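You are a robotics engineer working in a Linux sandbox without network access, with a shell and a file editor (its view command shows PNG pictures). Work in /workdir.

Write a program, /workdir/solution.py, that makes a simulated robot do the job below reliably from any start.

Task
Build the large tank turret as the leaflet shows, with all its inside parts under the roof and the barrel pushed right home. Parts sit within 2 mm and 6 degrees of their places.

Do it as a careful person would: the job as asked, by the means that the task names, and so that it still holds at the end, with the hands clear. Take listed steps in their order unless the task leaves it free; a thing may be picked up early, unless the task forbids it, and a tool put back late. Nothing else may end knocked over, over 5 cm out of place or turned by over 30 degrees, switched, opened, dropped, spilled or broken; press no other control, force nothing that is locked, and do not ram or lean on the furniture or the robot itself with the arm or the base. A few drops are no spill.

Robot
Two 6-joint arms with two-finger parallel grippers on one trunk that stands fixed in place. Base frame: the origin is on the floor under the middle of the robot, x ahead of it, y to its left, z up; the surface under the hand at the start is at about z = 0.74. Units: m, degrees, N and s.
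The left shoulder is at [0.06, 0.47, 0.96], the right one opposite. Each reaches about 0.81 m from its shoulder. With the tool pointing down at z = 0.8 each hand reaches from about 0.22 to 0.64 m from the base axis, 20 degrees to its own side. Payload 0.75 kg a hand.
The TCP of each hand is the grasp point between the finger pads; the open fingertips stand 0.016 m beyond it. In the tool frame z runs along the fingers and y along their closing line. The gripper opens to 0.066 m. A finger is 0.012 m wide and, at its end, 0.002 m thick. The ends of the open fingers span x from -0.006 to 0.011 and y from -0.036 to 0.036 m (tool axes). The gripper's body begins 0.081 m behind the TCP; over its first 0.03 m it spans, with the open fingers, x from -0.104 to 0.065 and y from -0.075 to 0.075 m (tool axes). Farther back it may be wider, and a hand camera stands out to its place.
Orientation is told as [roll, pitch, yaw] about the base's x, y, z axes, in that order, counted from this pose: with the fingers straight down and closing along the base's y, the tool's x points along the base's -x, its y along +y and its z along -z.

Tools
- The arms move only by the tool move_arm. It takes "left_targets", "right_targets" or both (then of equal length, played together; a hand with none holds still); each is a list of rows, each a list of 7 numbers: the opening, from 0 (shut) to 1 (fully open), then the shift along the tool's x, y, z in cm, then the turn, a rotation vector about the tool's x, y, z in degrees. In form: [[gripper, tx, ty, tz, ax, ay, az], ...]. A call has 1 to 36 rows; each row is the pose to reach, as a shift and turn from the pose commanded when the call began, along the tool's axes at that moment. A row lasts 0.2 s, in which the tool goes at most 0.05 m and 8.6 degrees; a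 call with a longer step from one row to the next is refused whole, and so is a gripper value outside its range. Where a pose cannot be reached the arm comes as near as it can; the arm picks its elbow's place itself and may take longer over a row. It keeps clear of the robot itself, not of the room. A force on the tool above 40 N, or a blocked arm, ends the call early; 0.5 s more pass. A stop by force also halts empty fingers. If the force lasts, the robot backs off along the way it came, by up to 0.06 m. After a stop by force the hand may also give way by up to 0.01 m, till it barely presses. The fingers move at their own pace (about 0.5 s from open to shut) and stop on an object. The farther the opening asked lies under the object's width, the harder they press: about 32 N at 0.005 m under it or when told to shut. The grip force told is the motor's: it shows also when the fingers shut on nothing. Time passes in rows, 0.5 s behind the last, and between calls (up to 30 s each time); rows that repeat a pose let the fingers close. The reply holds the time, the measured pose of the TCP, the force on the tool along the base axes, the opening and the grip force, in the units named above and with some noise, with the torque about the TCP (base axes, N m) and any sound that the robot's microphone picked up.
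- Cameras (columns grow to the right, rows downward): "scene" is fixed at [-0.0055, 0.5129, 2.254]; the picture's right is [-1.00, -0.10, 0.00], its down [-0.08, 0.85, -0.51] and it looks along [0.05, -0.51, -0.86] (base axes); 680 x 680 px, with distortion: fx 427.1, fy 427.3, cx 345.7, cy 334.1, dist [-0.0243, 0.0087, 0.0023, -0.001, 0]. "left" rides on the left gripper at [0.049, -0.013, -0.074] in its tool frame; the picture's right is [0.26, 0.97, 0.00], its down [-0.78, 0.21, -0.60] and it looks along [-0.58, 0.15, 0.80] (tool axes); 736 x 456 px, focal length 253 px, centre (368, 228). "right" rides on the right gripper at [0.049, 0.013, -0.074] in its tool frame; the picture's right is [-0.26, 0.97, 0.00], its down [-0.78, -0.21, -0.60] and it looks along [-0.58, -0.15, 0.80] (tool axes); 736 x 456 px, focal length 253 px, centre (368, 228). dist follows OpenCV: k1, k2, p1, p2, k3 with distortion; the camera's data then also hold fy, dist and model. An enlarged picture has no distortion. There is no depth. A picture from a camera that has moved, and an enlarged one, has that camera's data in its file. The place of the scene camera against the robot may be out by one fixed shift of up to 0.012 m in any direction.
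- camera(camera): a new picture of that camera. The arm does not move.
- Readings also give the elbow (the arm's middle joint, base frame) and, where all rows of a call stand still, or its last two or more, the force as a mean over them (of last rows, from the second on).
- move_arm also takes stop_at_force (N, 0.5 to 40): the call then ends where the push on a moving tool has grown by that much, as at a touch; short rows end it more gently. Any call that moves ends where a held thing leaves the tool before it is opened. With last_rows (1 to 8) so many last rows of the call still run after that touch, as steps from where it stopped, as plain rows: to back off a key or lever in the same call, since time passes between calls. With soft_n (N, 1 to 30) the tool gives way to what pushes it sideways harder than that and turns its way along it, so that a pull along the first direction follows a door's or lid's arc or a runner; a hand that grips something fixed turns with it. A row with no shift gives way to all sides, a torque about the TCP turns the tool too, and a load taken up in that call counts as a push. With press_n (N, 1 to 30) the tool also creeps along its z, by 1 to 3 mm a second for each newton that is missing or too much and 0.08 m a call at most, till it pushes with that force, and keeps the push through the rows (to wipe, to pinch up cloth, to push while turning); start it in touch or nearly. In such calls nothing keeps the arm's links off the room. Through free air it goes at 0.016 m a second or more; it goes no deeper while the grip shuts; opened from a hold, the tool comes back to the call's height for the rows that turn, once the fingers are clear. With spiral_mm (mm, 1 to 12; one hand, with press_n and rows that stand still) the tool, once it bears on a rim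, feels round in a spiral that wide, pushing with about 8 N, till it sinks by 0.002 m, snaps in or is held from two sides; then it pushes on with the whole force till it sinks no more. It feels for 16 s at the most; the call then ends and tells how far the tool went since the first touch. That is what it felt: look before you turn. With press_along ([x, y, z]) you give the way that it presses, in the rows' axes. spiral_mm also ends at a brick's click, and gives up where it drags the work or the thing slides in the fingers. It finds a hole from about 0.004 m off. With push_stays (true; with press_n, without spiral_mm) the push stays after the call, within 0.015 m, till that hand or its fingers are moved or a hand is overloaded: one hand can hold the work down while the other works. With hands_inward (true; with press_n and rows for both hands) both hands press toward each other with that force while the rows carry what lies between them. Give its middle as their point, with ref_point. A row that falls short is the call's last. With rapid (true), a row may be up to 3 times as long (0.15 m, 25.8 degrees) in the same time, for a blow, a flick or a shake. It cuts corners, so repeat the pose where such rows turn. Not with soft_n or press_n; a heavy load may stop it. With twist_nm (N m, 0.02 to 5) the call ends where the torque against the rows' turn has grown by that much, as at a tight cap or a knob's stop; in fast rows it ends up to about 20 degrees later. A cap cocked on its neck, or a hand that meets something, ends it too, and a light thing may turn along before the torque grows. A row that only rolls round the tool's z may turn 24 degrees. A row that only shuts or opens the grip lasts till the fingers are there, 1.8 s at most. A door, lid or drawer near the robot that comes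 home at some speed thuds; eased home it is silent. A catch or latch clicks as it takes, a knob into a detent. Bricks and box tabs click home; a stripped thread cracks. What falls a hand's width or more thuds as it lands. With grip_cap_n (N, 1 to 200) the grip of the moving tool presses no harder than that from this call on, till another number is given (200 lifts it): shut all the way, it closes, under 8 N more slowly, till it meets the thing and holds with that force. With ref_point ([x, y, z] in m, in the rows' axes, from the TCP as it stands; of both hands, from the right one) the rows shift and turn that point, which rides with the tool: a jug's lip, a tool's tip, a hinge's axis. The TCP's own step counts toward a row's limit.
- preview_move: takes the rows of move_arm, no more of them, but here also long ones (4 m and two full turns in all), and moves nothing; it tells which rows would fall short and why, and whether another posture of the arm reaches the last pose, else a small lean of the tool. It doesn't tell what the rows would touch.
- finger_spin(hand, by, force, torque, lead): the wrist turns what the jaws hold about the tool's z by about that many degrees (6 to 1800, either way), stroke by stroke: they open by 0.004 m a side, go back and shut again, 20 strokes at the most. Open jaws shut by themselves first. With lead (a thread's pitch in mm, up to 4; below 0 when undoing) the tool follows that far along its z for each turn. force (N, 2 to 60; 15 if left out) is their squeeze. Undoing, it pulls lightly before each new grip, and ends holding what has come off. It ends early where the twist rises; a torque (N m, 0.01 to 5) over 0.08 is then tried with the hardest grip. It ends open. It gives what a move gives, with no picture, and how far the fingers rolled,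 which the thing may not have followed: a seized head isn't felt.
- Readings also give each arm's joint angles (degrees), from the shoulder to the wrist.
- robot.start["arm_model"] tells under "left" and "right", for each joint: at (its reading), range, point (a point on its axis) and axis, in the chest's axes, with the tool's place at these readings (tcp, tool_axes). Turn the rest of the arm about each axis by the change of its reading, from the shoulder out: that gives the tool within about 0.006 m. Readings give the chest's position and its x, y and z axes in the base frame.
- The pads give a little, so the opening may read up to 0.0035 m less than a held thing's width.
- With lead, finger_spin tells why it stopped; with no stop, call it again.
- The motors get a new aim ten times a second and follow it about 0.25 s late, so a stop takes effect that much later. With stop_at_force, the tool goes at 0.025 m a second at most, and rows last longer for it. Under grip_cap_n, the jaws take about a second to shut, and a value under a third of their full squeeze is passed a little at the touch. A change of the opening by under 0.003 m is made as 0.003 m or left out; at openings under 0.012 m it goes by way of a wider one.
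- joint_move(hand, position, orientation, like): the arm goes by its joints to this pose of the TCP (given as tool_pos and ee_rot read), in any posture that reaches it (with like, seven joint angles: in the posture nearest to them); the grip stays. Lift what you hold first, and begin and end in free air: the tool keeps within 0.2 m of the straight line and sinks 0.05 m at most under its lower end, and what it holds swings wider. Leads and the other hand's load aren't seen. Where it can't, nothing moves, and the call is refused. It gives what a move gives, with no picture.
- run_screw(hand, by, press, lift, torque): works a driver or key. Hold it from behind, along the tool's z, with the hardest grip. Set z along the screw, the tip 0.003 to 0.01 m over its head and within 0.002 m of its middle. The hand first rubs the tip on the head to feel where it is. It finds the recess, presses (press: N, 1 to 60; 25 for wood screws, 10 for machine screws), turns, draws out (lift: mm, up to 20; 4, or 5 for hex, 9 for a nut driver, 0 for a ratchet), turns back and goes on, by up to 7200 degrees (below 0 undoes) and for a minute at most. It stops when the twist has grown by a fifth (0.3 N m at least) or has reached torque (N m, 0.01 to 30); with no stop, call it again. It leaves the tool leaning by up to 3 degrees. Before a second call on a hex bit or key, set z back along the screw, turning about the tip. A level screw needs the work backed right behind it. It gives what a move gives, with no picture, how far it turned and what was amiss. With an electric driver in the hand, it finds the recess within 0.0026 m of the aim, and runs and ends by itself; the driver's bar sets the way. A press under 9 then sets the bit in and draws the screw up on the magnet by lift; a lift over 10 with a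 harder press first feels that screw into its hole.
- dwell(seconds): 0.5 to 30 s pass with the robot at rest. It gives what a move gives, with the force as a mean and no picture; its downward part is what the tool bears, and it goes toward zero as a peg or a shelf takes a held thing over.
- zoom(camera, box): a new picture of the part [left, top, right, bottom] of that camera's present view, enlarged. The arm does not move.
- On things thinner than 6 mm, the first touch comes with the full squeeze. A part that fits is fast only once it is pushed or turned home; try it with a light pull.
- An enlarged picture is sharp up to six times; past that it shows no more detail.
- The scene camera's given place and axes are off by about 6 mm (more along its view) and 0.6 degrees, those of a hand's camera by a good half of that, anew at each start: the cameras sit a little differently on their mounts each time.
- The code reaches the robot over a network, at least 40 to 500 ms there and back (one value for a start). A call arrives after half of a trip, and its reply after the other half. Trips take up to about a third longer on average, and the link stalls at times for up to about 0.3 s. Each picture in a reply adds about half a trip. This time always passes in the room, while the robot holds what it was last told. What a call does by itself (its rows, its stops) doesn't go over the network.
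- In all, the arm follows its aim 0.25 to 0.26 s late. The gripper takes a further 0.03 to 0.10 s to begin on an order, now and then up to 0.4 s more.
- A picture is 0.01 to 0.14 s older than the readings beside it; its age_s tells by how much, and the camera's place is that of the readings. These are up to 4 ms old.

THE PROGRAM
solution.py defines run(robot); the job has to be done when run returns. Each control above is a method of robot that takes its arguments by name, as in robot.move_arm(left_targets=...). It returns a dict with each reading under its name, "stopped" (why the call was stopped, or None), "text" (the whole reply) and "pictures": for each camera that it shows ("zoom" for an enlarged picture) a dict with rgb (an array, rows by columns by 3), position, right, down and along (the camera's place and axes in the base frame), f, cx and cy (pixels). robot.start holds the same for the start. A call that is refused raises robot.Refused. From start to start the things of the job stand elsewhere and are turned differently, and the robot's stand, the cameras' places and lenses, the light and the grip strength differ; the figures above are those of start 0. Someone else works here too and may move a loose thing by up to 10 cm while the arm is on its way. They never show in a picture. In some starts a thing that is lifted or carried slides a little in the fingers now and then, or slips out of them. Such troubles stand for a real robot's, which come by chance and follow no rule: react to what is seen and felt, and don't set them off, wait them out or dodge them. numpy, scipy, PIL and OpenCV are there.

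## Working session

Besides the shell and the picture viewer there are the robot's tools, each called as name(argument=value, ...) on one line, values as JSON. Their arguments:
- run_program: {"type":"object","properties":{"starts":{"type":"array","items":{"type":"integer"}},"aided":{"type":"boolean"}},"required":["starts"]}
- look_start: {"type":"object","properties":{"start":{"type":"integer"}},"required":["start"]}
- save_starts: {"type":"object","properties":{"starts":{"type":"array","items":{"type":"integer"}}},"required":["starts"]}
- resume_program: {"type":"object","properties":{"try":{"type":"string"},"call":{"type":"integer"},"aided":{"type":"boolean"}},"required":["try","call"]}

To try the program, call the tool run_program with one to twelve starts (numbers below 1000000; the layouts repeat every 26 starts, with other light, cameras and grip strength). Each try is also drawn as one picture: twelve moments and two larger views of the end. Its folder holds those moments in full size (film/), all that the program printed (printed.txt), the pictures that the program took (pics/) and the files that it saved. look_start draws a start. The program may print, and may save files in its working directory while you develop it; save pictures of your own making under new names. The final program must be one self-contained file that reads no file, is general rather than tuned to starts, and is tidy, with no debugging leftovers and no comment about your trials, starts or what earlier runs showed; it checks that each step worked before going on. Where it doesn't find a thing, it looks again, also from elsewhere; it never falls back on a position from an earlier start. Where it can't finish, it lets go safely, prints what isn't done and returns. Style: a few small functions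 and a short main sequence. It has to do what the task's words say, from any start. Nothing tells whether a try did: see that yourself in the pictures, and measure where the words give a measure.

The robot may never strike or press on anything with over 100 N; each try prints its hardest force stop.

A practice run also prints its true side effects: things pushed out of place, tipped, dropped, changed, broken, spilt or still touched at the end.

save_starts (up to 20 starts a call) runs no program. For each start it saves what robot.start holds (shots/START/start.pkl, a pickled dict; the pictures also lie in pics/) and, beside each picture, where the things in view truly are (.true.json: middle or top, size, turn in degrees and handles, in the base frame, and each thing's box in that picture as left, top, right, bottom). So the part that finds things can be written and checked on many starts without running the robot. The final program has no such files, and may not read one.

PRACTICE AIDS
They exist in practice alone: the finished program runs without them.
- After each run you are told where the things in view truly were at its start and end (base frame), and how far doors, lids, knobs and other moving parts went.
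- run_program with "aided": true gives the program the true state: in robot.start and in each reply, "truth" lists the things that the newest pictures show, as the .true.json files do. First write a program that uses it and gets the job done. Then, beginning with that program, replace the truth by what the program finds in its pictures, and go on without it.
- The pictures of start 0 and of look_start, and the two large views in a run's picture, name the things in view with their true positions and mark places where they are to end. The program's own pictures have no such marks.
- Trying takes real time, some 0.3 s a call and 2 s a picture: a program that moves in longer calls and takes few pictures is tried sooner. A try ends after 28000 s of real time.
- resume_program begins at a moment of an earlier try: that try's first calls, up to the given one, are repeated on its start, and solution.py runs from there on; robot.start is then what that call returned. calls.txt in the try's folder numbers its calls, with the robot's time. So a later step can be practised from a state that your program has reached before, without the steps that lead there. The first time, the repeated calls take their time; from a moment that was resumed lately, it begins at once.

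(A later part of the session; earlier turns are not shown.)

```bash
cd /workdir && ls && ls src dev runs && wc -l src/*.py dev/*.py && cat src/a_geom.py src/b_shapes.py
```

```text
dev
pics
runs
shots
solution.py
src
start0
dev:
P.pkl
allcams.py
base.py
boardfit.py
cal.pkl
cams.pkl
cams2.pkl
cover.py
env.py
fing.py
kin.py
layouts.py
logger.py
mk.sh
mock.py
plot.py
report.py
resume.py
shapefit.py
shapes0.py
sheet.py
t_cal.py
t_cam.py
t_fing.py
t_grid.py
t_paint.py
t_plan.py
t_prop.py
t_res.py
t_search.py
util.py
view.py
x_build.py
x_ctl.py
x_ins.py
x_joint.py
x_search.py
x_survey.py

runs:
003_start0
004_start0
005_start0
006_start10
007_start10
008_start10
009_start10
010_start10
011_start1
011_start2
011_start4
012_start1
013_start3
014_start3
015_start3
016_start1
016_start13
016_start19
016_start2
016_start22
016_start25
016_start5
016_start6
017_start0
017_start22
017_start5
017_start6
018_start2
019_start2
020_start2
021_start2
022_start2
023_start2
024_start2
025_start2
026_start2

src:
a_geom.py
b_shapes.py
c_vision.py
d_arm.py
e_scene.py
e_scene2.py
f_bench.py
   134 src/a_geom.py
   148 src/b_shapes.py
   232 src/c_vision.py
   196 src/d_arm.py
   119 src/e_scene.py
    94 src/e_scene2.py
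   216 src/f_bench.py
    24 dev/allcams.py
    98 dev/base.py
    81 dev/boardfit.py
    16 dev/cover.py
    75 dev/env.py
    15 dev/fing.py
    27 dev/kin.py
    21 dev/layouts.py
    47 dev/logger.py
    27 dev/mock.py
    17 dev/plot.py
    24 dev/report.py
    28 dev/resume.py
    79 dev/shapefit.py
    60 dev/shapes0.py
    14 dev/sheet.py
     9 dev/t_cal.py
    15 dev/t_cam.py
     6 dev/t_fing.py
     9 dev/t_grid.py
    21 dev/t_paint.py
    21 dev/t_plan.py
    15 dev/t_prop.py
    22 dev/t_res.py
    14 dev/t_search.py
    30 dev/util.py
    24 dev/view.py
    22 dev/x_build.py
    19 dev/x_ctl.py
    29 dev/x_ins.py
    23 dev/x_joint.py
     9 dev/x_search.py
    19 dev/x_survey.py
  2099 total
"""Builds the large tank turret of the leaflet with two arms and their hand cameras.

Lengths are in millimetres, angles in degrees, and poses are 4 x 4 matrices in the base frame.
"""
import copy
import itertools

import cv2
import numpy as np
from scipy.ndimage import maximum_filter1d
from scipy.optimize import least_squares
from scipy.spatial.transform import Rotation

# ---------------------------------------------------------------- poses and meshes

X, Y, Z = np.eye(3)
inv = np.linalg.inv
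norm = np.linalg.norm


class Trouble(Exception):
    """A step did not work out."""


def unit(v):
    return v / np.maximum(norm(v, axis=-1, keepdims=True), 1e-9)


def pose(axes=np.eye(3), place=(0, 0, 0)):
    T = np.eye(4)
    T[:3, :3], T[:3, 3] = axes, place
    return T


def shift(x=0, y=0, z=0):
    return pose(place=(x, y, z))


def turn(axis, degrees=1):
    return pose(Rotation.from_rotvec(np.multiply(axis, degrees), degrees=True).as_matrix())


def motion(x):
    """The pose with rotation vector x[:3] and shift x[3:]."""
    return shift(*x[3:]) @ turn(x[:3])


def rotation_vector(T):
    return Rotation.from_matrix(T[:3, :3]).as_rotvec(degrees=True)


def apply(T, points):
    return points @ T[:3, :3].T + T[:3, 3]


def apply_each(poses, points):
    return points @ np.swapaxes(poses[:, :3, :3], 1, 2) + poses[:, None, :3, 3]


def lathe(profile, paint, at=np.eye(4), sides=24):
    """A turned body; its (radius, height) profile runs outward, upward and inward."""
    a = np.radians(np.arange(sides) * 360 / sides)
    return apply(at, np.array([np.c_[r * np.cos(a), r * np.sin(a), np.full(sides, z)] for r, z in profile])), paint


def prism(outline, profile, paint):
    """A body over a convex outline; its profile holds (outset, height), with outset None for the middle."""
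    outline = np.array(outline, float)
    after = unit(np.roll(outline, -1, 0) - outline) @ [[0, -1], [1, 0]]
    before = np.roll(after, 1, 0)
    mitre = (after + before) / (1 + (after * before).sum(1))[:, None]
    rings = [0 * outline + outline.mean(0) if d is None else outline + d * mitre for d, _ in profile]
    return np.array([np.c_[ring, np.full(len(ring), z)] for ring, (_, z) in zip(rings, profile)]), paint


def oblong(x0, x1, y0, y1):
    return [(x0, y0), (x1, y0), (x1, y1), (x0, y1)]


def box(x0, x1, y0, y1, z0, z1, paint, at=np.eye(4)):
    rings, _ = prism(oblong(x0, x1, y0, y1), [(None, z0), (0, z0), (0, z1), (None, z1)], paint)
    return apply(at, rings), paint


class Mesh:
    """Painted four-cornered faces and the edges between them, made of bodies given as stacks of rings."""

    def __init__(self, *bodies):
        self.bodies, faces, paints, edges, sides = bodies, [], [], [], []
        for rings, paint in bodies:
            ahead = np.roll(rings, -1, 1)
            bands, n = len(rings) - 1, rings.shape[1]
            index = len(paints) + np.arange(bands * n).reshape(bands, n)
            faces.append(np.stack([rings[:-1], ahead[:-1], ahead[1:], rings[1:]], 2).reshape(-1, 4, 3))
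            paints += list(np.repeat(np.broadcast_to(paint, bands), n))
            for end, axis in ((ahead[:-1], 0), (rings[1:], 1)):
                edges.append(np.stack([rings[:-1], end], 2).reshape(-1, 2, 3))
                sides.append(np.c_[index.ravel(), np.roll(index, 1, axis).ravel()])
        self.faces, self.paints = np.concatenate(faces), np.array(paints)
        self.edges, self.sides = np.concatenate(edges), np.concatenate(sides)
        self.normals = unit(np.cross(self.faces[:, 2] - self.faces[:, 0], self.faces[:, 3] - self.faces[:, 1]))
        a, b = self.sides.T
        self.marked = ((self.normals[a] * self.normals[b]).sum(1) < .8) | (self.paints[a] != self.paints[b])
        self.corners = np.unique(self.faces.reshape(-1, 3).round(2), axis=0)
        self.middle = (self.corners.min(0) + self.corners.max(0)) / 2
        self.radius = norm(self.corners - self.middle, axis=1).max()

    def points(self, step):
        """The corners, and points about a step apart along the long edges."""
        long = self.edges[norm(self.edges[:, 1] - self.edges[:, 0], axis=1) > step]
        points = np.concatenate([self.corners] + [np.linspace(a, b, int(norm(b - a) / step) + 2) for a, b in long])
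        return points[np.unique((3 * points / step).round(), axis=0, return_index=True)[1]]

    def joined(self, other, T):
        return Mesh(*self.bodies, *[(apply(T, rings), paint) for rings, paint in other.bodies])


def first_hit(faces, rays):
    """Depth and index of the face that each ray from the origin meets first; index -1 for none."""
    normals = np.cross(faces[:, 2] - faces[:, 0], faces[:, 3] - faces[:, 1])
    offsets = (normals * faces[:, 0]).sum(1)
    front = np.flatnonzero(offsets < 0)
    walls = np.cross(faces[front], np.roll(faces[front], -1, 1)).astype('f4')
    rays = rays.astype('f4')
    inside = np.ones((len(rays), len(front)), bool)
    for k in range(4):
        inside &= rays @ walls[:, k].T <= 1e-4
    ray, face = np.nonzero(inside)
    face = front[face]
    reach = offsets[face] / np.minimum((rays[ray] * normals[face]).sum(1), -1e-9)
    order = np.argsort(-reach)
    depth, index = np.full(len(rays), np.inf), np.full(len(rays), -1)
    depth[ray[order]], index[ray[order]] = reach[order], face[order]
    return depth, index


# ---------------------------------------------------------------- the kit, the board and the hand

GREEN, BROWN, BRASS, RED, BLACK, GREY, WHITE, STEEL, WOOD, BLUE = range(10)
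ALONG_X, ALONG_Y, DOWN = turn(Y, 90), turn(X, -90), turn(Y, 180)
TABLE, BOARD_TOP, BOARD_HALF, GRID = 740, 748, np.array([150, 400]), 50
RIM = [(87.5, 25.1), (78.5, 38.5), (61.5, 50.2), (34.8, 59.4), (-1.1, 61.5), (-31.8, 55.4), (-59.2, 47.2),
       (-78.6, 36.5), (-87.5, 19.1)]
RIM += [(x, -y) for x, y in RIM[::-1]]
RACK_AT, RADIO_AT, BREECH_AT, PEGS_AT = (-54.3, 0), (28, 36.4), (41.4, 0), [(-14, 30), (-14, -30)]
CUPOLA_AT, HATCH_AT = (-2.2, 27.1), (5.8, -27.9)


def rod(radius, z0, z1, paint, at=np.eye(4), sides=12):
    return lathe([(0, z0), (radius, z0), (radius, z1), (0, z1)], paint, at, sides)


def frame(x, y, a, b):
    return prism(oblong(x - a, x + a, y - b, y + b), [(.3, 4), (2.1, 4), (2.1, 10.5), (1.8, 10.5), (.3, 8.5), (.3, 4)], GREY)


def ring(at, inner, outer):
    return lathe([(inner, 3), (outer, 3), (outer, 6), (inner + 1, 6), (inner, 5), (inner, 3)], GREEN, shift(*at))


SHELL = Mesh(
    prism(RIM, [(None, 0), (2.4, 0), (5.6, 10), (4.7, 20), (2.4, 35), (0, 50), (-3.3, 50), (1.4, 20), (-3.7, 4), (None, 4)],
          [GREEN] * 6 + [WHITE] * 3),
    frame(*RACK_AT, 13, 28), frame(*RADIO_AT, 15, 8), frame(*BREECH_AT, 20, 10),
    *[lathe([(0, 4), (3, 4), (3, 14.7), (1.8, 16), (0, 16)], GREY, shift(*at), 12) for at in PEGS_AT],
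    box(88, 94.5, -24, 24, 0, 46.5, GREEN), box(94.5, 103, -24, 24, 0, 6.5, GREEN),
    *[box(94.5, 100.5, y, y + 3.7, 6.5, 39, GREEN) for y in (-24, 20.3)],
    *[box(100.5, 103, y, y + 11, 6.5, 39, GREEN) for y in (-24, 13)])
ROOF = Mesh(
    prism(RIM, [(None, -6), (-5.2, -6), (-3.2, 0), (0, 0), (0, 3), (None, 3)], [GREY] * 2 + [GREEN] * 3),
    ring(CUPOLA_AT, 18.3, 23), ring(HATCH_AT, 13.3, 17.3),
    *[lathe([(0, 3), (11, 3), (11, 13.5), (10, 15.3), (6, 17.1), (0, 17.7)], GREEN, shift(x), 16) for x in (-46.2, -69.3)],
    *[rod(4.5, 3, 6.4, GREEN, shift(53.2, y)) for y in (-24, 24)])
RADIO = Mesh(box(-15, 15, -8, 8, 0, 27, BLACK), box(-12, 12, -5, 5, 27, 27.1, WHITE),
             *[rod(2.4, 27.1, 27.4, RED, shift(x), 8) for x in (-7.5, 0, 7.5)])
RACK = Mesh(box(-13, 13, -28, 28, 0, 10, WHITE), *[box(-12.9, 12.9, y - 1.5, y + 1.5, 10, 30, WHITE) for y in (-18, 18)],
            *[rod(4, -28, 28, BRASS, shift(x, 0, z) @ ALONG_Y) for x in (-8.6, 0, 8.6) for z in (15, 24.5)])
SEAT = Mesh(lathe([(0, 10), (3, 10), (3, 1.5), (4.5, 0), (8, 0), (8, 14), (9.2, 14), (11, 15.8), (11, 24.2), (9.2, 26), (0, 26)],
                  [GREY] * 5 + [BROWN] * 5))
BREECH = Mesh(box(-20, 20, -10, 10, 0, 21.7, BLACK), box(-33.6, -5, -12, 12, 12.6, 37, STEEL),
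              box(-26.5, -12, -7, 7, 37, 37.1, BLACK), rod(8, -5, 38, GREY, shift(z=28) @ ALONG_X, 24))
CUPOLA = Mesh(lathe([(15, -6), (16.8, -6), (18, -4.7), (18, 0), (23, 0), (23, 16), (16.3, 16), (15, 14.7), (15, 0), (15, -6)],
                    [GREY] * 3 + [GREEN] * 5 + [GREY], sides=30),
              *[box(22, 23.4, -4, 4, 9, 11, BLACK, turn(Z, a)) for a in range(0, 360, 60)])
WIDE_HATCH = Mesh(lathe([(0, -6), (13.5, -6), (14.7, -4.7), (14.7, 0), (21, 0), (21, 2), (6.5, 3.6), (6.5, 10), (6.5, 12),
                         (6.5, 13.5), (5, 15), (0, 15)], [GREY] * 3 + [GREEN] * 4 + [BLACK] + [GREEN] * 3))
SMALL_HATCH = Mesh(lathe([(0, -6), (11.8, -6), (13, -4.7), (13, 0), (17, 0), (17, 2), (16, 3), (0, 3)], [GREY] * 3 + [GREEN] * 4),
                   box(-9.3, 9.3, -2.5, 2.5, 3, 12.8, GREY))
MANTLET = Mesh(box(0, 5, -20, 20, 0, 38, GREEN),
               lathe([(0, 5), (11, 5), (11, 31.5), (6.3, 31.5), (4.65, 30), (4.65, 7), (0, 7)], GREEN, shift(z=19) @ ALONG_X))
BARREL = Mesh(lathe([(0, -25), (3.3, -25), (4.5, -23.8), (4.5, 0), (6.6, 0), (4.3, 205), (4.8, 205), (4.8, 212), (0, 212)],
                    [STEEL] * 3 + [GREEN] * 5, sides=16))
SITE = Mesh(*[prism(RIM, [(None, 0), (d, 0), (d, 50), (None, 50)], GREEN) for d in (14, 0, -15)], box(80, 138, -32, 32, 0, 50, GREEN))
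FINGERTIP, FULL_OPEN = 16.5, 66
FINGER = [(-55, -32, 29, 5, 25), (-42, -25, 25, 5, 25), (-26, -16.7, 16.8, 4, 19.3), (FINGERTIP, -1.4, 8.4, 0, 1.9)]


def fingers(opening, sections=FINGER):
    """Both fingers in the tool frame, from sections (z, back, front, inner face, outer face)."""
    bodies = []
    for side in (1, -1):
        rings = [np.c_[oblong(x0, x1, *sorted(side * (opening / 2 + np.array([y0, y1])))), [z] * 4]
                 for z, x0, x1, y0, y1 in sections]
        bodies.append((np.array([0 * rings[0] + rings[0].mean(0), *rings, 0 * rings[0] + rings[-1].mean(0)]), BLACK))
    return Mesh(*bodies)


FINGER_POINTS = fingers(.2).points(5)
BODY_POINTS = Mesh(box(-108, 69, -79, 79, -110, -77, BLACK), box(-36, 78, -40, 40, -77, -57, BLACK),
                   box(-36, 33, -79, 79, -77, -55, BLACK)).points(16)


def hand_points(openings):
    """Points of the hand in the tool frame, for each of some openings."""
    spread = np.r_[np.sign(FINGER_POINTS * Y), 0 * BODY_POINTS] / 2
    return np.r_[FINGER_POINTS, BODY_POINTS] + np.multiply.outer(np.minimum(openings, FULL_OPEN), spread)


# Fixed on the board, in its frame: the cradle's four blocks, the mantlet's stand, the barrel's notched rests and the label.
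FITTINGS = [(-24, -11, 29, 69, 9), (121, 134, 29, 69, 9), (35, 75, 144, 158, 9), (35, 75, -62, -48, 9),
            (-66, -14, -131, -114, 14), (-49, -30, -151, -137, 14),
            *[(x0, x1, y, y + 16, z) for y in (-103, -239) for x0, x1, z in ((-125, -120, 18), (-120, -104, 10.5), (-104, -99, 18))],
            (-149, -131, 214, 378, 0)]
BOARD = Mesh(box(-150, 150, -400, 400, -8, 0, BLUE), *[box(x0, x1, y0, y1, -1, z, WOOD) for x0, x1, y0, y1, z in FITTINGS])
LEANS, ROUND = (0, 8, -8, 16, -16, 25, -25, 34, -34, 43, -43, 52, -52), range(0, 360, 20)
FLIPS = LEANS + tuple(sign * a for a in (65, 90, 102, 115, 135, 180) for sign in (1, -1))


def grips(width, at, past, headings=(0, 180), leans=LEANS, cost=0):
    """Tool poses that hold a part round the origin of `at`, with the fingertips that far past it."""
    return [(at @ turn(Z, heading) @ turn(Y, -lean) @ DOWN @ shift(-3.5, 0, past - FINGERTIP), width, cost)
            for heading in headings for lean in leans]


def wall_grips(a, b):
    """Grips on the shell's wall between two of its corners; they cost more where the shell would swing in them."""
    at = shift(*(a + b) / 2) @ turn(Z, np.degrees(np.arctan2(*(a - b)[1::-1])))
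    return grips(6, at @ turn(X, 9), 10, cost=abs(at[:3, 0] @ at[:3, 3]) / 12)


class Part:
    """A thing of the kit: its place in the turret, how it may lie and be held, and where it is now.

    `turns` counts the ways round that it fits, `sink` is how deep it goes in, and `ups` point up when it lies at rest."""

    def __init__(self, name, mesh, colours, place, turns, sink, ups, holds):
        self.name, self.mesh, self.colours, self.turns, self.sink = name, mesh, colours, turns, sink
        self.places = np.array([place @ turn(Z, a) for a in np.arange(0, 360, 360 / turns)])
        self.rests = [pose(Rotation.align_vectors([Z], [up])[0].as_matrix()) for up in unit(np.array(ups, float))]
        self.grips, self.widths, self.costs = map(np.array, zip(*holds))
        self.points, self.pose = mesh.points(6), None


def kit():
    """The parts in the leaflet's order."""
    return [
        Part('shell', SHELL, [GREEN, WHITE], np.eye(4), 1, 0, [Z],
             [g for a, b in zip(RIM[2:15], RIM[3:16]) for g in wall_grips(np.r_[a, 40], np.r_[b, 40])]),
        Part('rack', RACK, [BRASS, WHITE], shift(*RACK_AT, 4), 2, 6.5, [Z, X, Y, -Z],
             grips(25.5, shift(z=25), 4.5, (90, 270)) + grips(56, shift(z=20), 5, leans=FLIPS, cost=1)),
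        Part('radio', RADIO, [BLACK, RED, WHITE], shift(*RADIO_AT, 4), 2, 6.5, [Z, Y, X, -Z],
             grips(16, shift(z=21), 3.5, leans=FLIPS) + grips(30, shift(z=21), 3.5, (90, 270), FLIPS)),
        *[Part('seat', SEAT, [BROWN, GREY], shift(*at, 4), 18, 12, [Z, (1, 0, .19), (1, 0, -1.1), -Z],
               grips(22, shift(z=20), 5, ROUND, FLIPS)) for at in PEGS_AT],
        Part('breech', BREECH, [BLACK, GREY, WHITE], shift(*BREECH_AT, 4), 1, 6.5, [Z, Y, -Y, -Z],
             grips(24, shift(-12, 0, 29), 7)
             + [g for a in (90, -90) for g in grips(37, shift(-12, 0, 18.5) @ turn(X, a), 5)]
             + [g for a in range(-180, 180, 15) for g in grips(16, shift(28, 0, 28) @ turn(X, a), 5, leans=LEANS[:7], cost=2)]),
        Part('mantlet', MANTLET, [GREEN], shift(95, 0, 6.5), 1, 32, [(-.285, 0, 1), X, Z, Y, -Y],
             grips(22, shift(21, 0, 19), 6, leans=FLIPS)
             + [g for a in (-90, -45, -20, 20, 45, 90) for g in grips(22, shift(21, 0, 19) @ turn(X, a), 6, leans=LEANS[:7], cost=2)]),
        Part('roof', ROOF, [GREEN], shift(z=50), 1, 6, [Z],
             grips(24.5, shift(2.2, -2.7, 3) @ turn(Z, 8.3), 6, leans=LEANS[:9])
             + grips(22, shift(-46.2, 0, 10), 5.5, (0, 30, 150, 180, 210, 330), cost=4)),
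        Part('small hatch', SMALL_HATCH, [GREEN], shift(*HATCH_AT, 56), 2, 6, [Z, (1, 0, -1.3), (0, 1, -1.5)],
             grips(5, shift(z=9), 4) + grips(18.6, shift(z=9), 4, (90, 270), cost=.5)
             + grips(34, shift(z=1), 3, range(0, 360, 30), FLIPS, cost=2)),
        Part('cupola', CUPOLA, [GREEN], shift(*CUPOLA_AT, 56), 6, 6, [Z, X, -Z], grips(46, shift(z=9), 6, range(0, 360, 15), FLIPS)),
        Part('wide hatch', WIDE_HATCH, [GREEN], shift(*CUPOLA_AT, 72), 18, 6, [Z, (1, 0, -1.3)],
             grips(13, shift(z=10), 4.5, ROUND) + grips(42, shift(z=1), 3, (0, 180), FLIPS[7:], cost=2)),
        Part('barrel', BARREL, [GREEN], shift(126.5, 0, 25.5) @ ALONG_X, 36, 25, [-X],
             [g for a in range(-30, 31, 10) for g in grips(12.3, shift(z=45) @ turn(Z, a) @ turn(Y, -90), 4, leans=LEANS[:11])])]
```

```bash
cd /workdir && cat src/c_vision.py src/d_arm.py
```

```text
# ---------------------------------------------------------------- seeing

BOARD_BLUE = np.array([68, 100, 137])
# For each paint: redness, blueness and brightness (as in Picture.colours), and how far each may be off.
PAINTS = np.array([[-.2, -.8, 4.3, .17, .3, .65], [.8, -.55, 4.25, .2, .25, .6], [.52, -1.7, 4.6, .3, .65, .7],
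                   [1.4, -.4, 4.4, .5, .3, .6], [0, 0, 3.55, .27, .35, .5], [-.05, 0, 4.1, .25, .35, .6], [.06, -.2, 4.9, .17, .25, .6],
                   [0, 0, 4.6, .4, .5, .9], [.44, -.8, 4.9, .12, .2, .45], [-.82, .7, 4.6, .2, .2, .5], [0, 0, 0, 99, 99, 99]], 'f4')


def likeness(colours, paints):
    table = PAINTS[paints]
    return 1 / (1 + (((colours - table[..., :3]) / table[..., 3:]) ** 2).sum(-1) ** 2 / 6)


def sample(image, uv):
    flat = (uv - .5).astype('f4').reshape(-1, uv.shape[-2], 2)
    found = cv2.remap(image, flat, None, cv2.INTER_LINEAR, borderMode=cv2.BORDER_REPLICATE)
    return found.reshape(uv.shape[:-1] + image.shape[2:])


class Picture:
    """A picture of a hand's camera, with the readings of that arm."""

    def __init__(self, arm, data):
        self.arm, self.rgb, self.opening = arm, data['rgb'], arm.opening
        self.focus, self.centre = data['f'], np.array([data['cx'], data['cy']])
        self.readings = arm.inverse(camera_pose(data) @ inv(arm.told_mount))
        self.locate()

    def locate(self):
        """Works out where the camera was, and which pixels the fingers leave clear."""
        self.tool = self.arm.forward(self.readings + self.arm.offsets)
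        self.camera = self.tool @ self.arm.mount
        self.view, self.blurred = inv(self.camera), {}
        self.clear = np.ones(self.rgb.shape[:2], 'u1')
        corners = fingers(self.opening).corners
        for side in (1, -1):
            finger = np.vstack([corners[corners[:, 1] * side > 0], [-20, side * (self.opening / 2 + 40), -60]])
            self.cover(apply(self.tool, finger), 1, self.clear)
        self.clear[[0, 1, -2, -1]] = self.clear[:, [0, 1, -2, -1]] = 0

    def cover(self, points, margin, image, value=0):
        """Paints over the convex hull of some points, and a margin round it."""
        hull = cv2.convexHull(self.project(points).astype('i4'))
        cv2.fillConvexPoly(image, hull, value)
        cv2.polylines(image, [hull], True, value, min(int(2 * margin * self.scale(points.mean(0))) + 1, 99))

    def project(self, points):
        seen = apply(self.view, points)
        return seen[..., :2] / np.maximum(seen[..., 2:], 3) * self.focus + self.centre

    def scale(self, point):
        """Pixels to the millimetre at a point."""
        return self.focus / max(apply(self.view, point)[2], 3)

    def rays(self, uv):
        return np.c_[(uv - self.centre) / self.focus, np.ones(len(uv))]

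    def colours(self, blur):
        """Redness, blueness and brightness on log scales."""
        blur = 2 ** round(np.log2(max(blur, 1)))
        if blur not in self.blurred:
            logs = np.log(cv2.GaussianBlur(self.rgb * self.arm.balance.astype('f4'), (0, 0), .8 * blur) + 10)
            self.blurred[blur] = logs @ np.array([[2.5, 0, 0], [-2.5, -2.5, 1], [0, 2.5, 0]], 'f4')
        return self.blurred[blur]

    def contour(self, mesh, T, count, others=()):
        """Points on the visible edges of a mesh: their places, normals in the picture, paints on both sides, spacing."""
        faces, edges = apply(self.view @ T, mesh.faces), apply(T, mesh.edges)
        a, b = (((mesh.normals @ (self.view @ T)[:3, :3].T) * faces[:, 0]).sum(1) < 0)[mesh.sides.T]
        edges = edges[(a != b) | (a & mesh.marked)]
        ends = np.cumsum(norm(edges[:, 1] - edges[:, 0], axis=1))
        along = (np.arange(count) + .5) * ends[-1] / count
        index = np.searchsorted(ends, along)
        tangents = unit(edges[index, 1] - edges[index, 0])
        points = edges[index, 1] - tangents * (ends[index] - along)[:, None]
        uv, depth = self.project(points), apply(self.view, points)[:, 2]
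        run = self.project(points + .1 * tangents) - uv
        normals = unit(run) @ [[0, 1], [-1, 0]]
        keep = (sample(self.clear, uv) > 0) & (depth > 10) & (norm(run, axis=1) * depth > .04 * self.focus)
        points, uv, normals, depth = points[keep], uv[keep], normals[keep], depth[keep]
        faces = np.concatenate([faces] + [apply(self.view @ P, other.faces) for other, P in others])
        paints = np.concatenate([mesh.paints] + [other.paints for other, _ in others] + [[-1]])
        reach, hit = first_hit(faces, self.rays(np.r_[uv + .1 * normals, uv - .1 * normals]))
        keep = reach.reshape(2, -1).max(0) > depth - .7
        return points[keep], normals[keep], paints[hit].reshape(2, -1)[:, keep], ends[-1] / count

    def edginess(self, uv, normals, paints, width):
        """Contrast across edges supposed at these pixels, and how well the colours on both sides suit them."""
        image = self.colours(width / 1.5)
        a, b = sample(image, uv + width * normals), sample(image, uv - width * normals)
        return norm(a - b, axis=-1), (.15 + .85 * likeness(a, paints[0])) * (.15 + .85 * likeness(b, paints[1]))

    def edges_near(self, points, normals, paints, reach):
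        """Offsets (mm) and strengths of the edges within reach of contour points, along their normals."""
        scale = self.focus / apply(self.view, points)[:, 2]
        steps = np.linspace(-reach, reach, 25)[:, None]
        uv = self.project(points) + (steps * scale)[..., None] * normals
        contrast, suits = self.edginess(uv, normals, paints, max(1.5, reach * np.median(scale) / 6))
        a, b, c = contrast[:-2], contrast[1:-1], contrast[2:]
        offsets = steps[1:-1] + reach / 24 * np.clip((a - c) / np.minimum(a - 2 * b + c, -1e-6), -1, 1)
        peaks = (b >= a) & (b > c) & (sample(self.clear, uv[1:-1]) > 0)
        return offsets, peaks * b ** 2 / (b ** 2 + .03) * suits[1:-1]


def fit(mesh, T, pictures, freedom, reaches=(5, 2.5, 1.5), others=(), count=500):
    """Moves a mesh onto the edges in pictures, within its freedom (degrees about and mm along the base axes).

    Returns the pose and the share of the visible contour that was found there."""
    pivot, start, x, score = shift(*apply(T, mesh.middle)), T, np.zeros(6), 0
    for reach in reaches:
        found = []
        for picture in pictures:
            points, normals, paints, spacing = picture.contour(mesh, T, count, others)
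            if len(points) > 8:
                seen = apply(picture.view, points)
                push = np.c_[normals, -(normals * seen[:, :2]).sum(1) / seen[:, 2]] @ picture.view[:3, :3]
                J = np.c_[np.radians(np.cross(points - apply(T, mesh.middle), push)), push]
                grain = np.maximum(1, 2.5 * seen[:, 2] / picture.focus)
                offsets, strengths = picture.edges_near(points, normals, paints, reach)
                lengths = np.where(paints[0] == paints[1], .4, 1) * spacing / grain ** 2
                found.append((J, offsets.T + (J @ x)[:, None], strengths.T, lengths))
        if not found:
            return T, 0
        J, offsets, strengths, lengths = map(np.concatenate, zip(*found))
        for spread in np.geomspace(reach / 2, reach / 5, 8):
            pulls = strengths * np.exp(-.5 * ((offsets - (J @ x)[:, None]) / spread) ** 2)
            pulls *= (lengths / (pulls.sum(1) + .1))[:, None]
            x = np.linalg.solve(J.T * pulls.sum(1) @ J + np.diag(1 / np.square(freedom)), J.T @ (pulls * offsets).sum(1))
        T = pivot @ motion(x) @ inv(pivot) @ start
        score = np.average((strengths * np.exp(-((offsets - (J @ x)[:, None]) / .8) ** 2)).max(1), weights=lengths)
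    return T, score


def slide(mesh, T, picture, shifts, width, others=(), count=150):
    """The best of some shifts of a pose, judged by edges of the given coarseness (mm), and its score."""
    points, normals, paints, _ = picture.contour(mesh, T, count, others)
    if len(points) < 8:
        return T, 0
    uv = picture.project(points + shifts[:, None])
    contrast, suits = picture.edginess(uv, normals, paints, max(1.5, width * picture.scale(points.mean(0))))
    scores = np.average(contrast / (contrast + .4) * suits, 1, np.where(paints[0] == paints[1], .4, 1))
    return shift(*shifts[scores.argmax()]) @ T, scores.max()


def lattice(reach, step, axes=(X, Y)):
    steps = np.arange(-(reach // step), reach // step + 1) * step
    return np.array(list(itertools.product(steps, repeat=len(axes)))) @ np.array(axes)


def find_mount(arm, pictures):
    """Sets where the camera sits on the hand, from the outline of the fingers."""
    tips = fingers(arm.opening, FINGER[-2:])
    tips.marked[:] = False
    tips.sides[(tips.edges[..., 2] < 0).all(1)] = 0
    picture = copy.copy(pictures[0])
    picture.rgb, picture.blurred = np.sort([p.rgb for p in pictures], 0)[-2], {}
    picture.clear = np.ones_like(picture.clear)
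    T = picture.tool
    for reach, step in ((15, 1.5), (4, .8)):
        T, _ = slide(tips, T, picture, lattice(reach, step, (X, Y, Z)), step / 1.5)
    T, score = fit(tips, T, [picture], [.1, .1, .1, 9, 9, 9])
    if score < .3:
        raise Trouble(f'the {arm.side} camera does not show the fingers')
    arm.mount = inv(T) @ picture.camera
    return score


def blue_of(picture):
    colours = picture.colours(1)
    return ((colours[..., 1] - colours[..., 0] > .75) & (colours[..., 0] < -.3) & (colours[..., 2] > 3.7)) * picture.clear


def board_marks(picture):
    """Rays to points of the board's outline and to points of its printed grid."""
    blue, colours = cv2.morphologyEx(blue_of(picture), cv2.MORPH_OPEN, np.ones((3, 3))), picture.colours(1)
    warmth = colours[..., 0] - colours[..., 1]
    wood = ((warmth > .7) & (colours[..., 0] > .2) & (colours[..., 2] > 4.3)).astype('u1')
    rim = (np.abs(warmth + .15) < .55) * cv2.dilate(blue, np.ones((5, 5))) * cv2.dilate(wood, np.ones((5, 5))) * picture.clear
    grey = colours[..., 2] + colours[..., 0] / 5
    ridge = (grey - cv2.GaussianBlur(grey, (0, 0), 2.5)) * cv2.erode(blue, np.ones((9, 9)))
    lines = ridge > max(np.quantile(ridge, 1 - .06 * blue.mean()), .005)
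    return [picture.rays(np.argwhere(mask)[::step, ::-1] + .5) for mask, step in ((rim, 3), (lines, 4))]


def on_plane(camera, rays, height=0):
    rays = rays @ camera[:3, :3].T
    return camera[:2, 3] + rays[:, :2] * (camera[2, 3] - height) / np.maximum(-rays[:, 2:], .05)


def calibrate(arms, pictures):
    """Finds each camera's mount and colour cast, the errors of the joint readings, and the pose of the board."""
    for arm in arms:
        own = [p for p in pictures if p.arm is arm]
        arm.balance = BOARD_BLUE / np.median(np.concatenate([p.rgb[blue_of(p) > 0] for p in own]), 0)
        find_mount(arm, own)
    for picture in pictures:
        picture.locate()
    marks = [board_marks(p) for p in pictures]
    ground = lattice(700, 10).reshape(141, 141, 3) + [400, 0, BOARD_TOP]
    votes = sum(sample((2. * blue_of(p) - 1) * p.clear, p.project(ground)) * (unit(p.camera[:3, 3] - ground)[..., 2] > .5) for p in pictures)
    guess = shift(*ground.reshape(-1, 3)[cv2.blur(np.sign(votes), tuple(BOARD_HALF[::-1] // 5 + 1)).argmax()])
    doubt = np.r_[np.tile([3] * 6 + [.4] * 3 + [.4] * 3, 2), 10, 50, 50, .5]

    def unpack(x):
        return guess @ motion([0, 0, *x[24:]]), {arm: (y[:6], motion(y[6:]) @ arm.mount) for arm, y in zip(arms, x[:24].reshape(2, 12))}

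    def misses(x, spread, grid):
        board, errors = unpack(x)
        out = [x / doubt]
        for picture, (rim, lines) in zip(pictures, marks):
            offsets, mount = errors[picture.arm]
            camera = inv(board) @ picture.arm.forward(picture.readings + offsets) @ mount
            miss = (np.abs(on_plane(camera, rim)) - BOARD_HALF).max(1)
            if grid:
                off = (on_plane(camera, lines) + GRID / 2) % GRID - GRID / 2
                miss = np.r_[miss[::4], off[np.arange(len(off)), np.abs(off).argmin(1)]]
            out.append(.5 * miss / np.hypot(miss, spread))
        return np.concatenate(out)

    x = np.zeros(len(doubt))
    for stage in ((30, False), (10, False), (3, False), (3, True), (1.2, True)):
        x = least_squares(misses, x, x_scale=doubt, args=stage, max_nfev=12, ftol=1e-4).x
    board, errors = unpack(x)
    for arm in arms:
        arm.offsets, arm.mount = errors[arm]
        arm.read(arm.reply)
    for picture in pictures:
        picture.locate()
    return board


# ---------------------------------------------------------------- the arms

JOINT_LOW, JOINT_HIGH = np.array([-165, -95, 22, -140, 15, -168]), np.array([165, 67, 165, 140, 122, 168])
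UPPER_ARM, FOREARM, WRIST = np.array([60, 0, 300]), 300, 200
SAG, PACE = np.array([0, -1.15, -.55, 0, 0, 0]), np.array([3, 3, 4, 6, 6, 8])
FRICTION, JERK = np.array([.24, .75, .38, .2, .17, .27]), np.array([.1, .09, .15, .13, .15, .15])


def between(A, B, share):
    """The pose that lies this share of the straight way from A to B."""
    step = inv(A) @ B
    return A @ motion(share * np.r_[rotation_vector(step), step[:3, 3]])


def gap(A, B, lever=100):
    """How far two poses are apart, a turn being counted at the end of a lever."""
    step = inv(A) @ B
    return norm(step[:3, 3]) + lever * np.radians(norm(rotation_vector(step)))


class Arm:
    """One arm, moved so as to make up for the sag and the friction of its joints."""

    def __init__(self, robot, side):
        self.robot, self.side, self.sign = robot, side, 1 if side == 'left' else -1
        self.shoulder = np.array([60, 470 * self.sign, 960])
        self.offsets, self.sag, self.play = np.zeros(6), SAG.copy(), np.ones(6)
        self.grip, self.balance = FULL_OPEN, np.ones(3)
        self.read(robot.start)
        self.command = self.reading
        self.told_mount = inv(self.reading) @ camera_pose(robot.start['pictures'][side])
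        self.mount = self.told_mount

    def forward(self, q):
        elbow = shift(*self.shoulder) @ turn(Z, q[0]) @ turn(Y, q[1]) @ shift(*UPPER_ARM) @ turn(Y, q[2])
        return elbow @ shift(z=FOREARM) @ pose(Rotation.from_euler('ZYZ', q[3:], degrees=True).as_matrix()) @ shift(z=WRIST)

    def inverse(self, T):
        """Joint angles for one pose or a stack of poses; beyond its reach the arm is stretched."""
        w = T[..., :3, 3] - WRIST * T[..., :3, 2] - self.shoulder
        upper, crank = norm(UPPER_ARM), np.arctan2(UPPER_ARM[0], UPPER_ARM[2])
        bend = np.arccos(np.clip(((w * w).sum(-1) - upper ** 2 - FOREARM ** 2) / (2 * upper * FOREARM), -1, 1))
        lift = np.arctan2(norm(w[..., :2], axis=-1), w[..., 2]) - np.arctan2(FOREARM * np.sin(bend), upper + FOREARM * np.cos(bend))
        swing = np.arctan2(w[..., 1], w[..., 0])
        R = np.swapaxes(Rotation.from_euler('ZY', np.stack([swing, lift + bend], -1)).as_matrix(), -1, -2) @ T[..., :3, :3]
        wrist = np.arctan2(R[..., 1, 2], R[..., 0, 2]), np.arccos(np.clip(R[..., 2, 2], -1, 1)), np.arctan2(R[..., 2, 1], -R[..., 2, 0])
        return np.degrees(np.stack([swing, lift - crank, bend + crank, *wrist], -1))

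    def spare(self, T):
        """Degrees that the tightest joint has left at these poses."""
        q = self.inverse(T) - self.offsets
        return np.minimum(q - JOINT_LOW, JOINT_HIGH - q).min(-1)

    def read(self, reply):
        angles, place = reply[self.side + '_ee_rot'], reply[self.side + '_tool_pos']
        self.reading = pose(Rotation.from_euler('xyz', angles, degrees=True).as_matrix(), 1000 * np.array(place)) @ DOWN
        self.joints = self.inverse(self.reading) + self.offsets
        self.tool = self.forward(self.joints)
        self.opening = 1000 * reply[self.side + '_opening']
        self.reply = reply

    def send(self, joint_rows):
        """Commands true joint angles, row by row, in steps that the robot takes."""
        poses = [self.command]
        for q in joint_rows:
            A, B = poses[-1], self.forward(q - self.offsets + self.sag * self.load(q))
            n = int(max(norm(B[:3, 3] - A[:3, 3]) / 48, norm(rotation_vector(inv(A) @ B)) / 8.3)) + 1
            poses += [between(A, B, k / n) for k in range(1, n + 1)]
        for k in range(1, len(poses), 36):
            steps = inv(self.command) @ np.array(poses[k:k + 36])
            rows = [[self.grip / FULL_OPEN, *S[:3, 3] / 10, *rotation_vector(S)] for S in steps]
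            self.read(self.robot.move_arm(**{self.side + '_targets': np.array(rows).tolist()}))
            self.command = self.command @ steps[-1]
            if self.reply['stopped']:
                self.command = self.reading
                raise Trouble(f"the {self.side} arm was stopped: {self.reply['stopped']}")

    def load(self, q):
        """How the shoulder's load, and with it its sag and friction, grows with the reach."""
        return np.array([1, norm(self.forward(q)[:2, 3] - self.shoulder[:2]) / 480, 1, 1, 1, 1])

    def follow(self, path, learn=True):
        """Goes through joint angles, leading each joint against its friction, and ends with no pull on them."""
        path = np.array(path)
        ways = np.clip(np.diff(np.vstack([self.joints, path]), axis=0) / .01, -1, 1)
        rows = [q + self.load(q) * FRICTION * self.play * way for q, way in zip(path, ways)]
        self.send(rows + rows[-1:] * 2 + [path[-1]])
        if learn:
            miss = np.clip(path[-1] - self.joints, -1, 1) * np.abs(ways[-1])
            self.sag += miss * [.1, .4, .3, .1, .15, .1]
            self.play = np.clip(self.play + .06 * miss * ways[-1] / FRICTION, .5, 1.6)

    def glide(self, T, step=10, learn=True):
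        """Goes straight to a pose, by that many millimetres a row."""
        n = int(gap(self.tool, T) / step) + 1
        self.follow(self.inverse(np.array([between(self.tool, T, k / n) for k in range(1, n + 1)])), learn)

    def settle(self, T, within, point=np.zeros(3), loose=Z):
        """Nudges the tool to a pose, as judged at a point that it carries and less strictly along one direction.

        Joints stick and jerk, so only those move that do more good than harm."""
        def miss(q):
            P = self.forward(q)
            off = apply(P, point) - apply(T, point)
            return np.r_[.6 * rotation_vector(P @ inv(T)), off - .5 * (off @ loose) * loose]

        for attempt in range(12):
            now = miss(self.joints)
            note('nudge', miss=norm(now))
            if norm(now) < within * 1.05 ** attempt:
                break
            J = np.array([miss(self.joints + .1 * e) - now for e in np.eye(6)]).T / .1
            options = []
            for moving in list(itertools.product((0, 1), repeat=6))[1:]:
                step = np.linalg.lstsq(J * moving, -now, rcond=None)[0]
                options.append((norm(now + J @ step) ** 2 + norm(J * moving * JERK) ** 2, step))
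            step = min(options, key=lambda option: option[0])[1]
            self.follow(np.linspace(self.joints, self.joints + step, int(np.abs(step).max() / .3) + 3)[1:])

    def wiggle(self, T, twist):
        """Presses down lightly toward a pose while the wrist circles and twists."""
        q, a = self.inverse(T), np.radians(np.arange(12) * 75)
        lead = self.load(q) * FRICTION * [0, 1, .5, 0, 0, 0]
        circles = np.c_[np.zeros((12, 3)), .65 * np.cos(a) / max(np.sin(np.radians(q[4])), .5), .65 * np.sin(a), twist * np.sin(1.4 * a)]
        self.send([*(q + lead + circles), q + lead, q])

    def work_in(self, T, way, twist=None):
        """Goes along `way` to a pose, wiggling where the tool is held back if a twist is given; returns how far it stays short."""
        def short():
            return (T - self.tool)[:3, 3] @ way

        def aim(back):
            return shift(*-back * way) @ T

        stalls = 0
        while short() > .3 and stalls < 2:
            was = short()
            self.glide(aim(max(was - 4, -1.5)), 3, learn=False)
            note('push', lag=short(), off=(T - self.tool)[:3, 3], force=self.reply[self.side + '_wrist_force'])
            if twist and short() > max(was - 2.5, 1):
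                self.wiggle(aim(short() - 2), twist)
                note('wiggle', lag=short(), off=(T - self.tool)[:3, 3])
            stalls = stalls + 1 if short() > was - .8 else 0
        return short()

    def travel(self, T, lifts=lambda way: np.zeros(len(way))):
        """Goes to a pose by the joints, with each pose on the way lifted by as much as `lifts` asks for."""
        a, b = self.joints, self.inverse(T)
        way = np.array([self.forward(q) for q in np.linspace(a, b, int((np.abs(b - a) / PACE).max()) + 2)])
        way[:, 2, 3] += maximum_filter1d(np.maximum(lifts(way), 0), 3)
        if way[0, 2, 3] > self.tool[2, 3] + 3:
            self.glide(way[0], learn=False)
        self.follow(self.inverse(way[1:]))
        if way[-1, 2, 3] > T[2, 3]:
            self.glide(T)

    def jump(self, T):
        """Goes to a pose high above the table, which makes the commanded pose known."""
        angles = Rotation.from_matrix((T @ DOWN)[:3, :3]).as_euler('xyz', degrees=True)
        q = self.inverse(T) * [-self.sign, 1, 1, -self.sign, 1, -self.sign]
        self.read(self.robot.joint_move(hand=self.side, position=(T[:3, 3] / 1000).tolist(), orientation=angles.tolist(),
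                                        like=np.insert(q, 2, 0).tolist()))
        self.command = T

    def look(self, point=None, size=0):
        """A picture, enlarged round a point if one is given."""
        if point is None:
            return Picture(self, self.robot.camera(camera=self.side)['pictures'][self.side])
        data = self.robot.start['pictures'][self.side]
        seen, whole = apply(inv(self.tool @ self.mount), point), np.array(data['rgb'].shape[1::-1])
        half = whole / 2 * np.clip(2 * size * data['f'] / seen[2] / whole[1], 1 / 6, 1)
        middle = np.clip(seen[:2] / seen[2] * data['f'] + [data['cx'], data['cy']], half, whole - half)
        window = np.r_[middle - half, middle + half].round().astype(int).tolist()
        return Picture(self, self.robot.zoom(camera=self.side, box=window)['pictures']['zoom'])

    def viewpoint(self, point, distance=220):
        """A pose from which the camera sees a point clear of the fingers, from as steeply above as the arm can."""
        heading = np.degrees(np.arctan2(*(point - self.shoulder)[1::-1]))
        aim = apply(self.mount, distance * unit(np.array([0, -.45, 1])))
        poses = np.array([shift(*point) @ hand(0, 0, 0, heading, lean) @ shift(*-aim) for lean in range(0, 55, 5)])
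        return poses[np.argmax(np.minimum(self.spare(poses), 8))]

        self.grip = float(np.clip(opening, 0, FULL_OPEN))
        self.send([self.joints] * 4)


def camera_pose(data):
    return pose(Rotation.from_matrix(np.array([data['right'], data['down'], data['along']]).T).as_matrix(), 1000 * np.array(data['position']))


def hand(x, y, z, heading=0, lean=0, roll=0):
    """The tool pointing down, turned to a heading, its tip leaning ahead and to the left."""
    return shift(x, y, z) @ turn(Z, heading) @ turn(Y, -lean) @ turn(X, roll) @ DOWN
```

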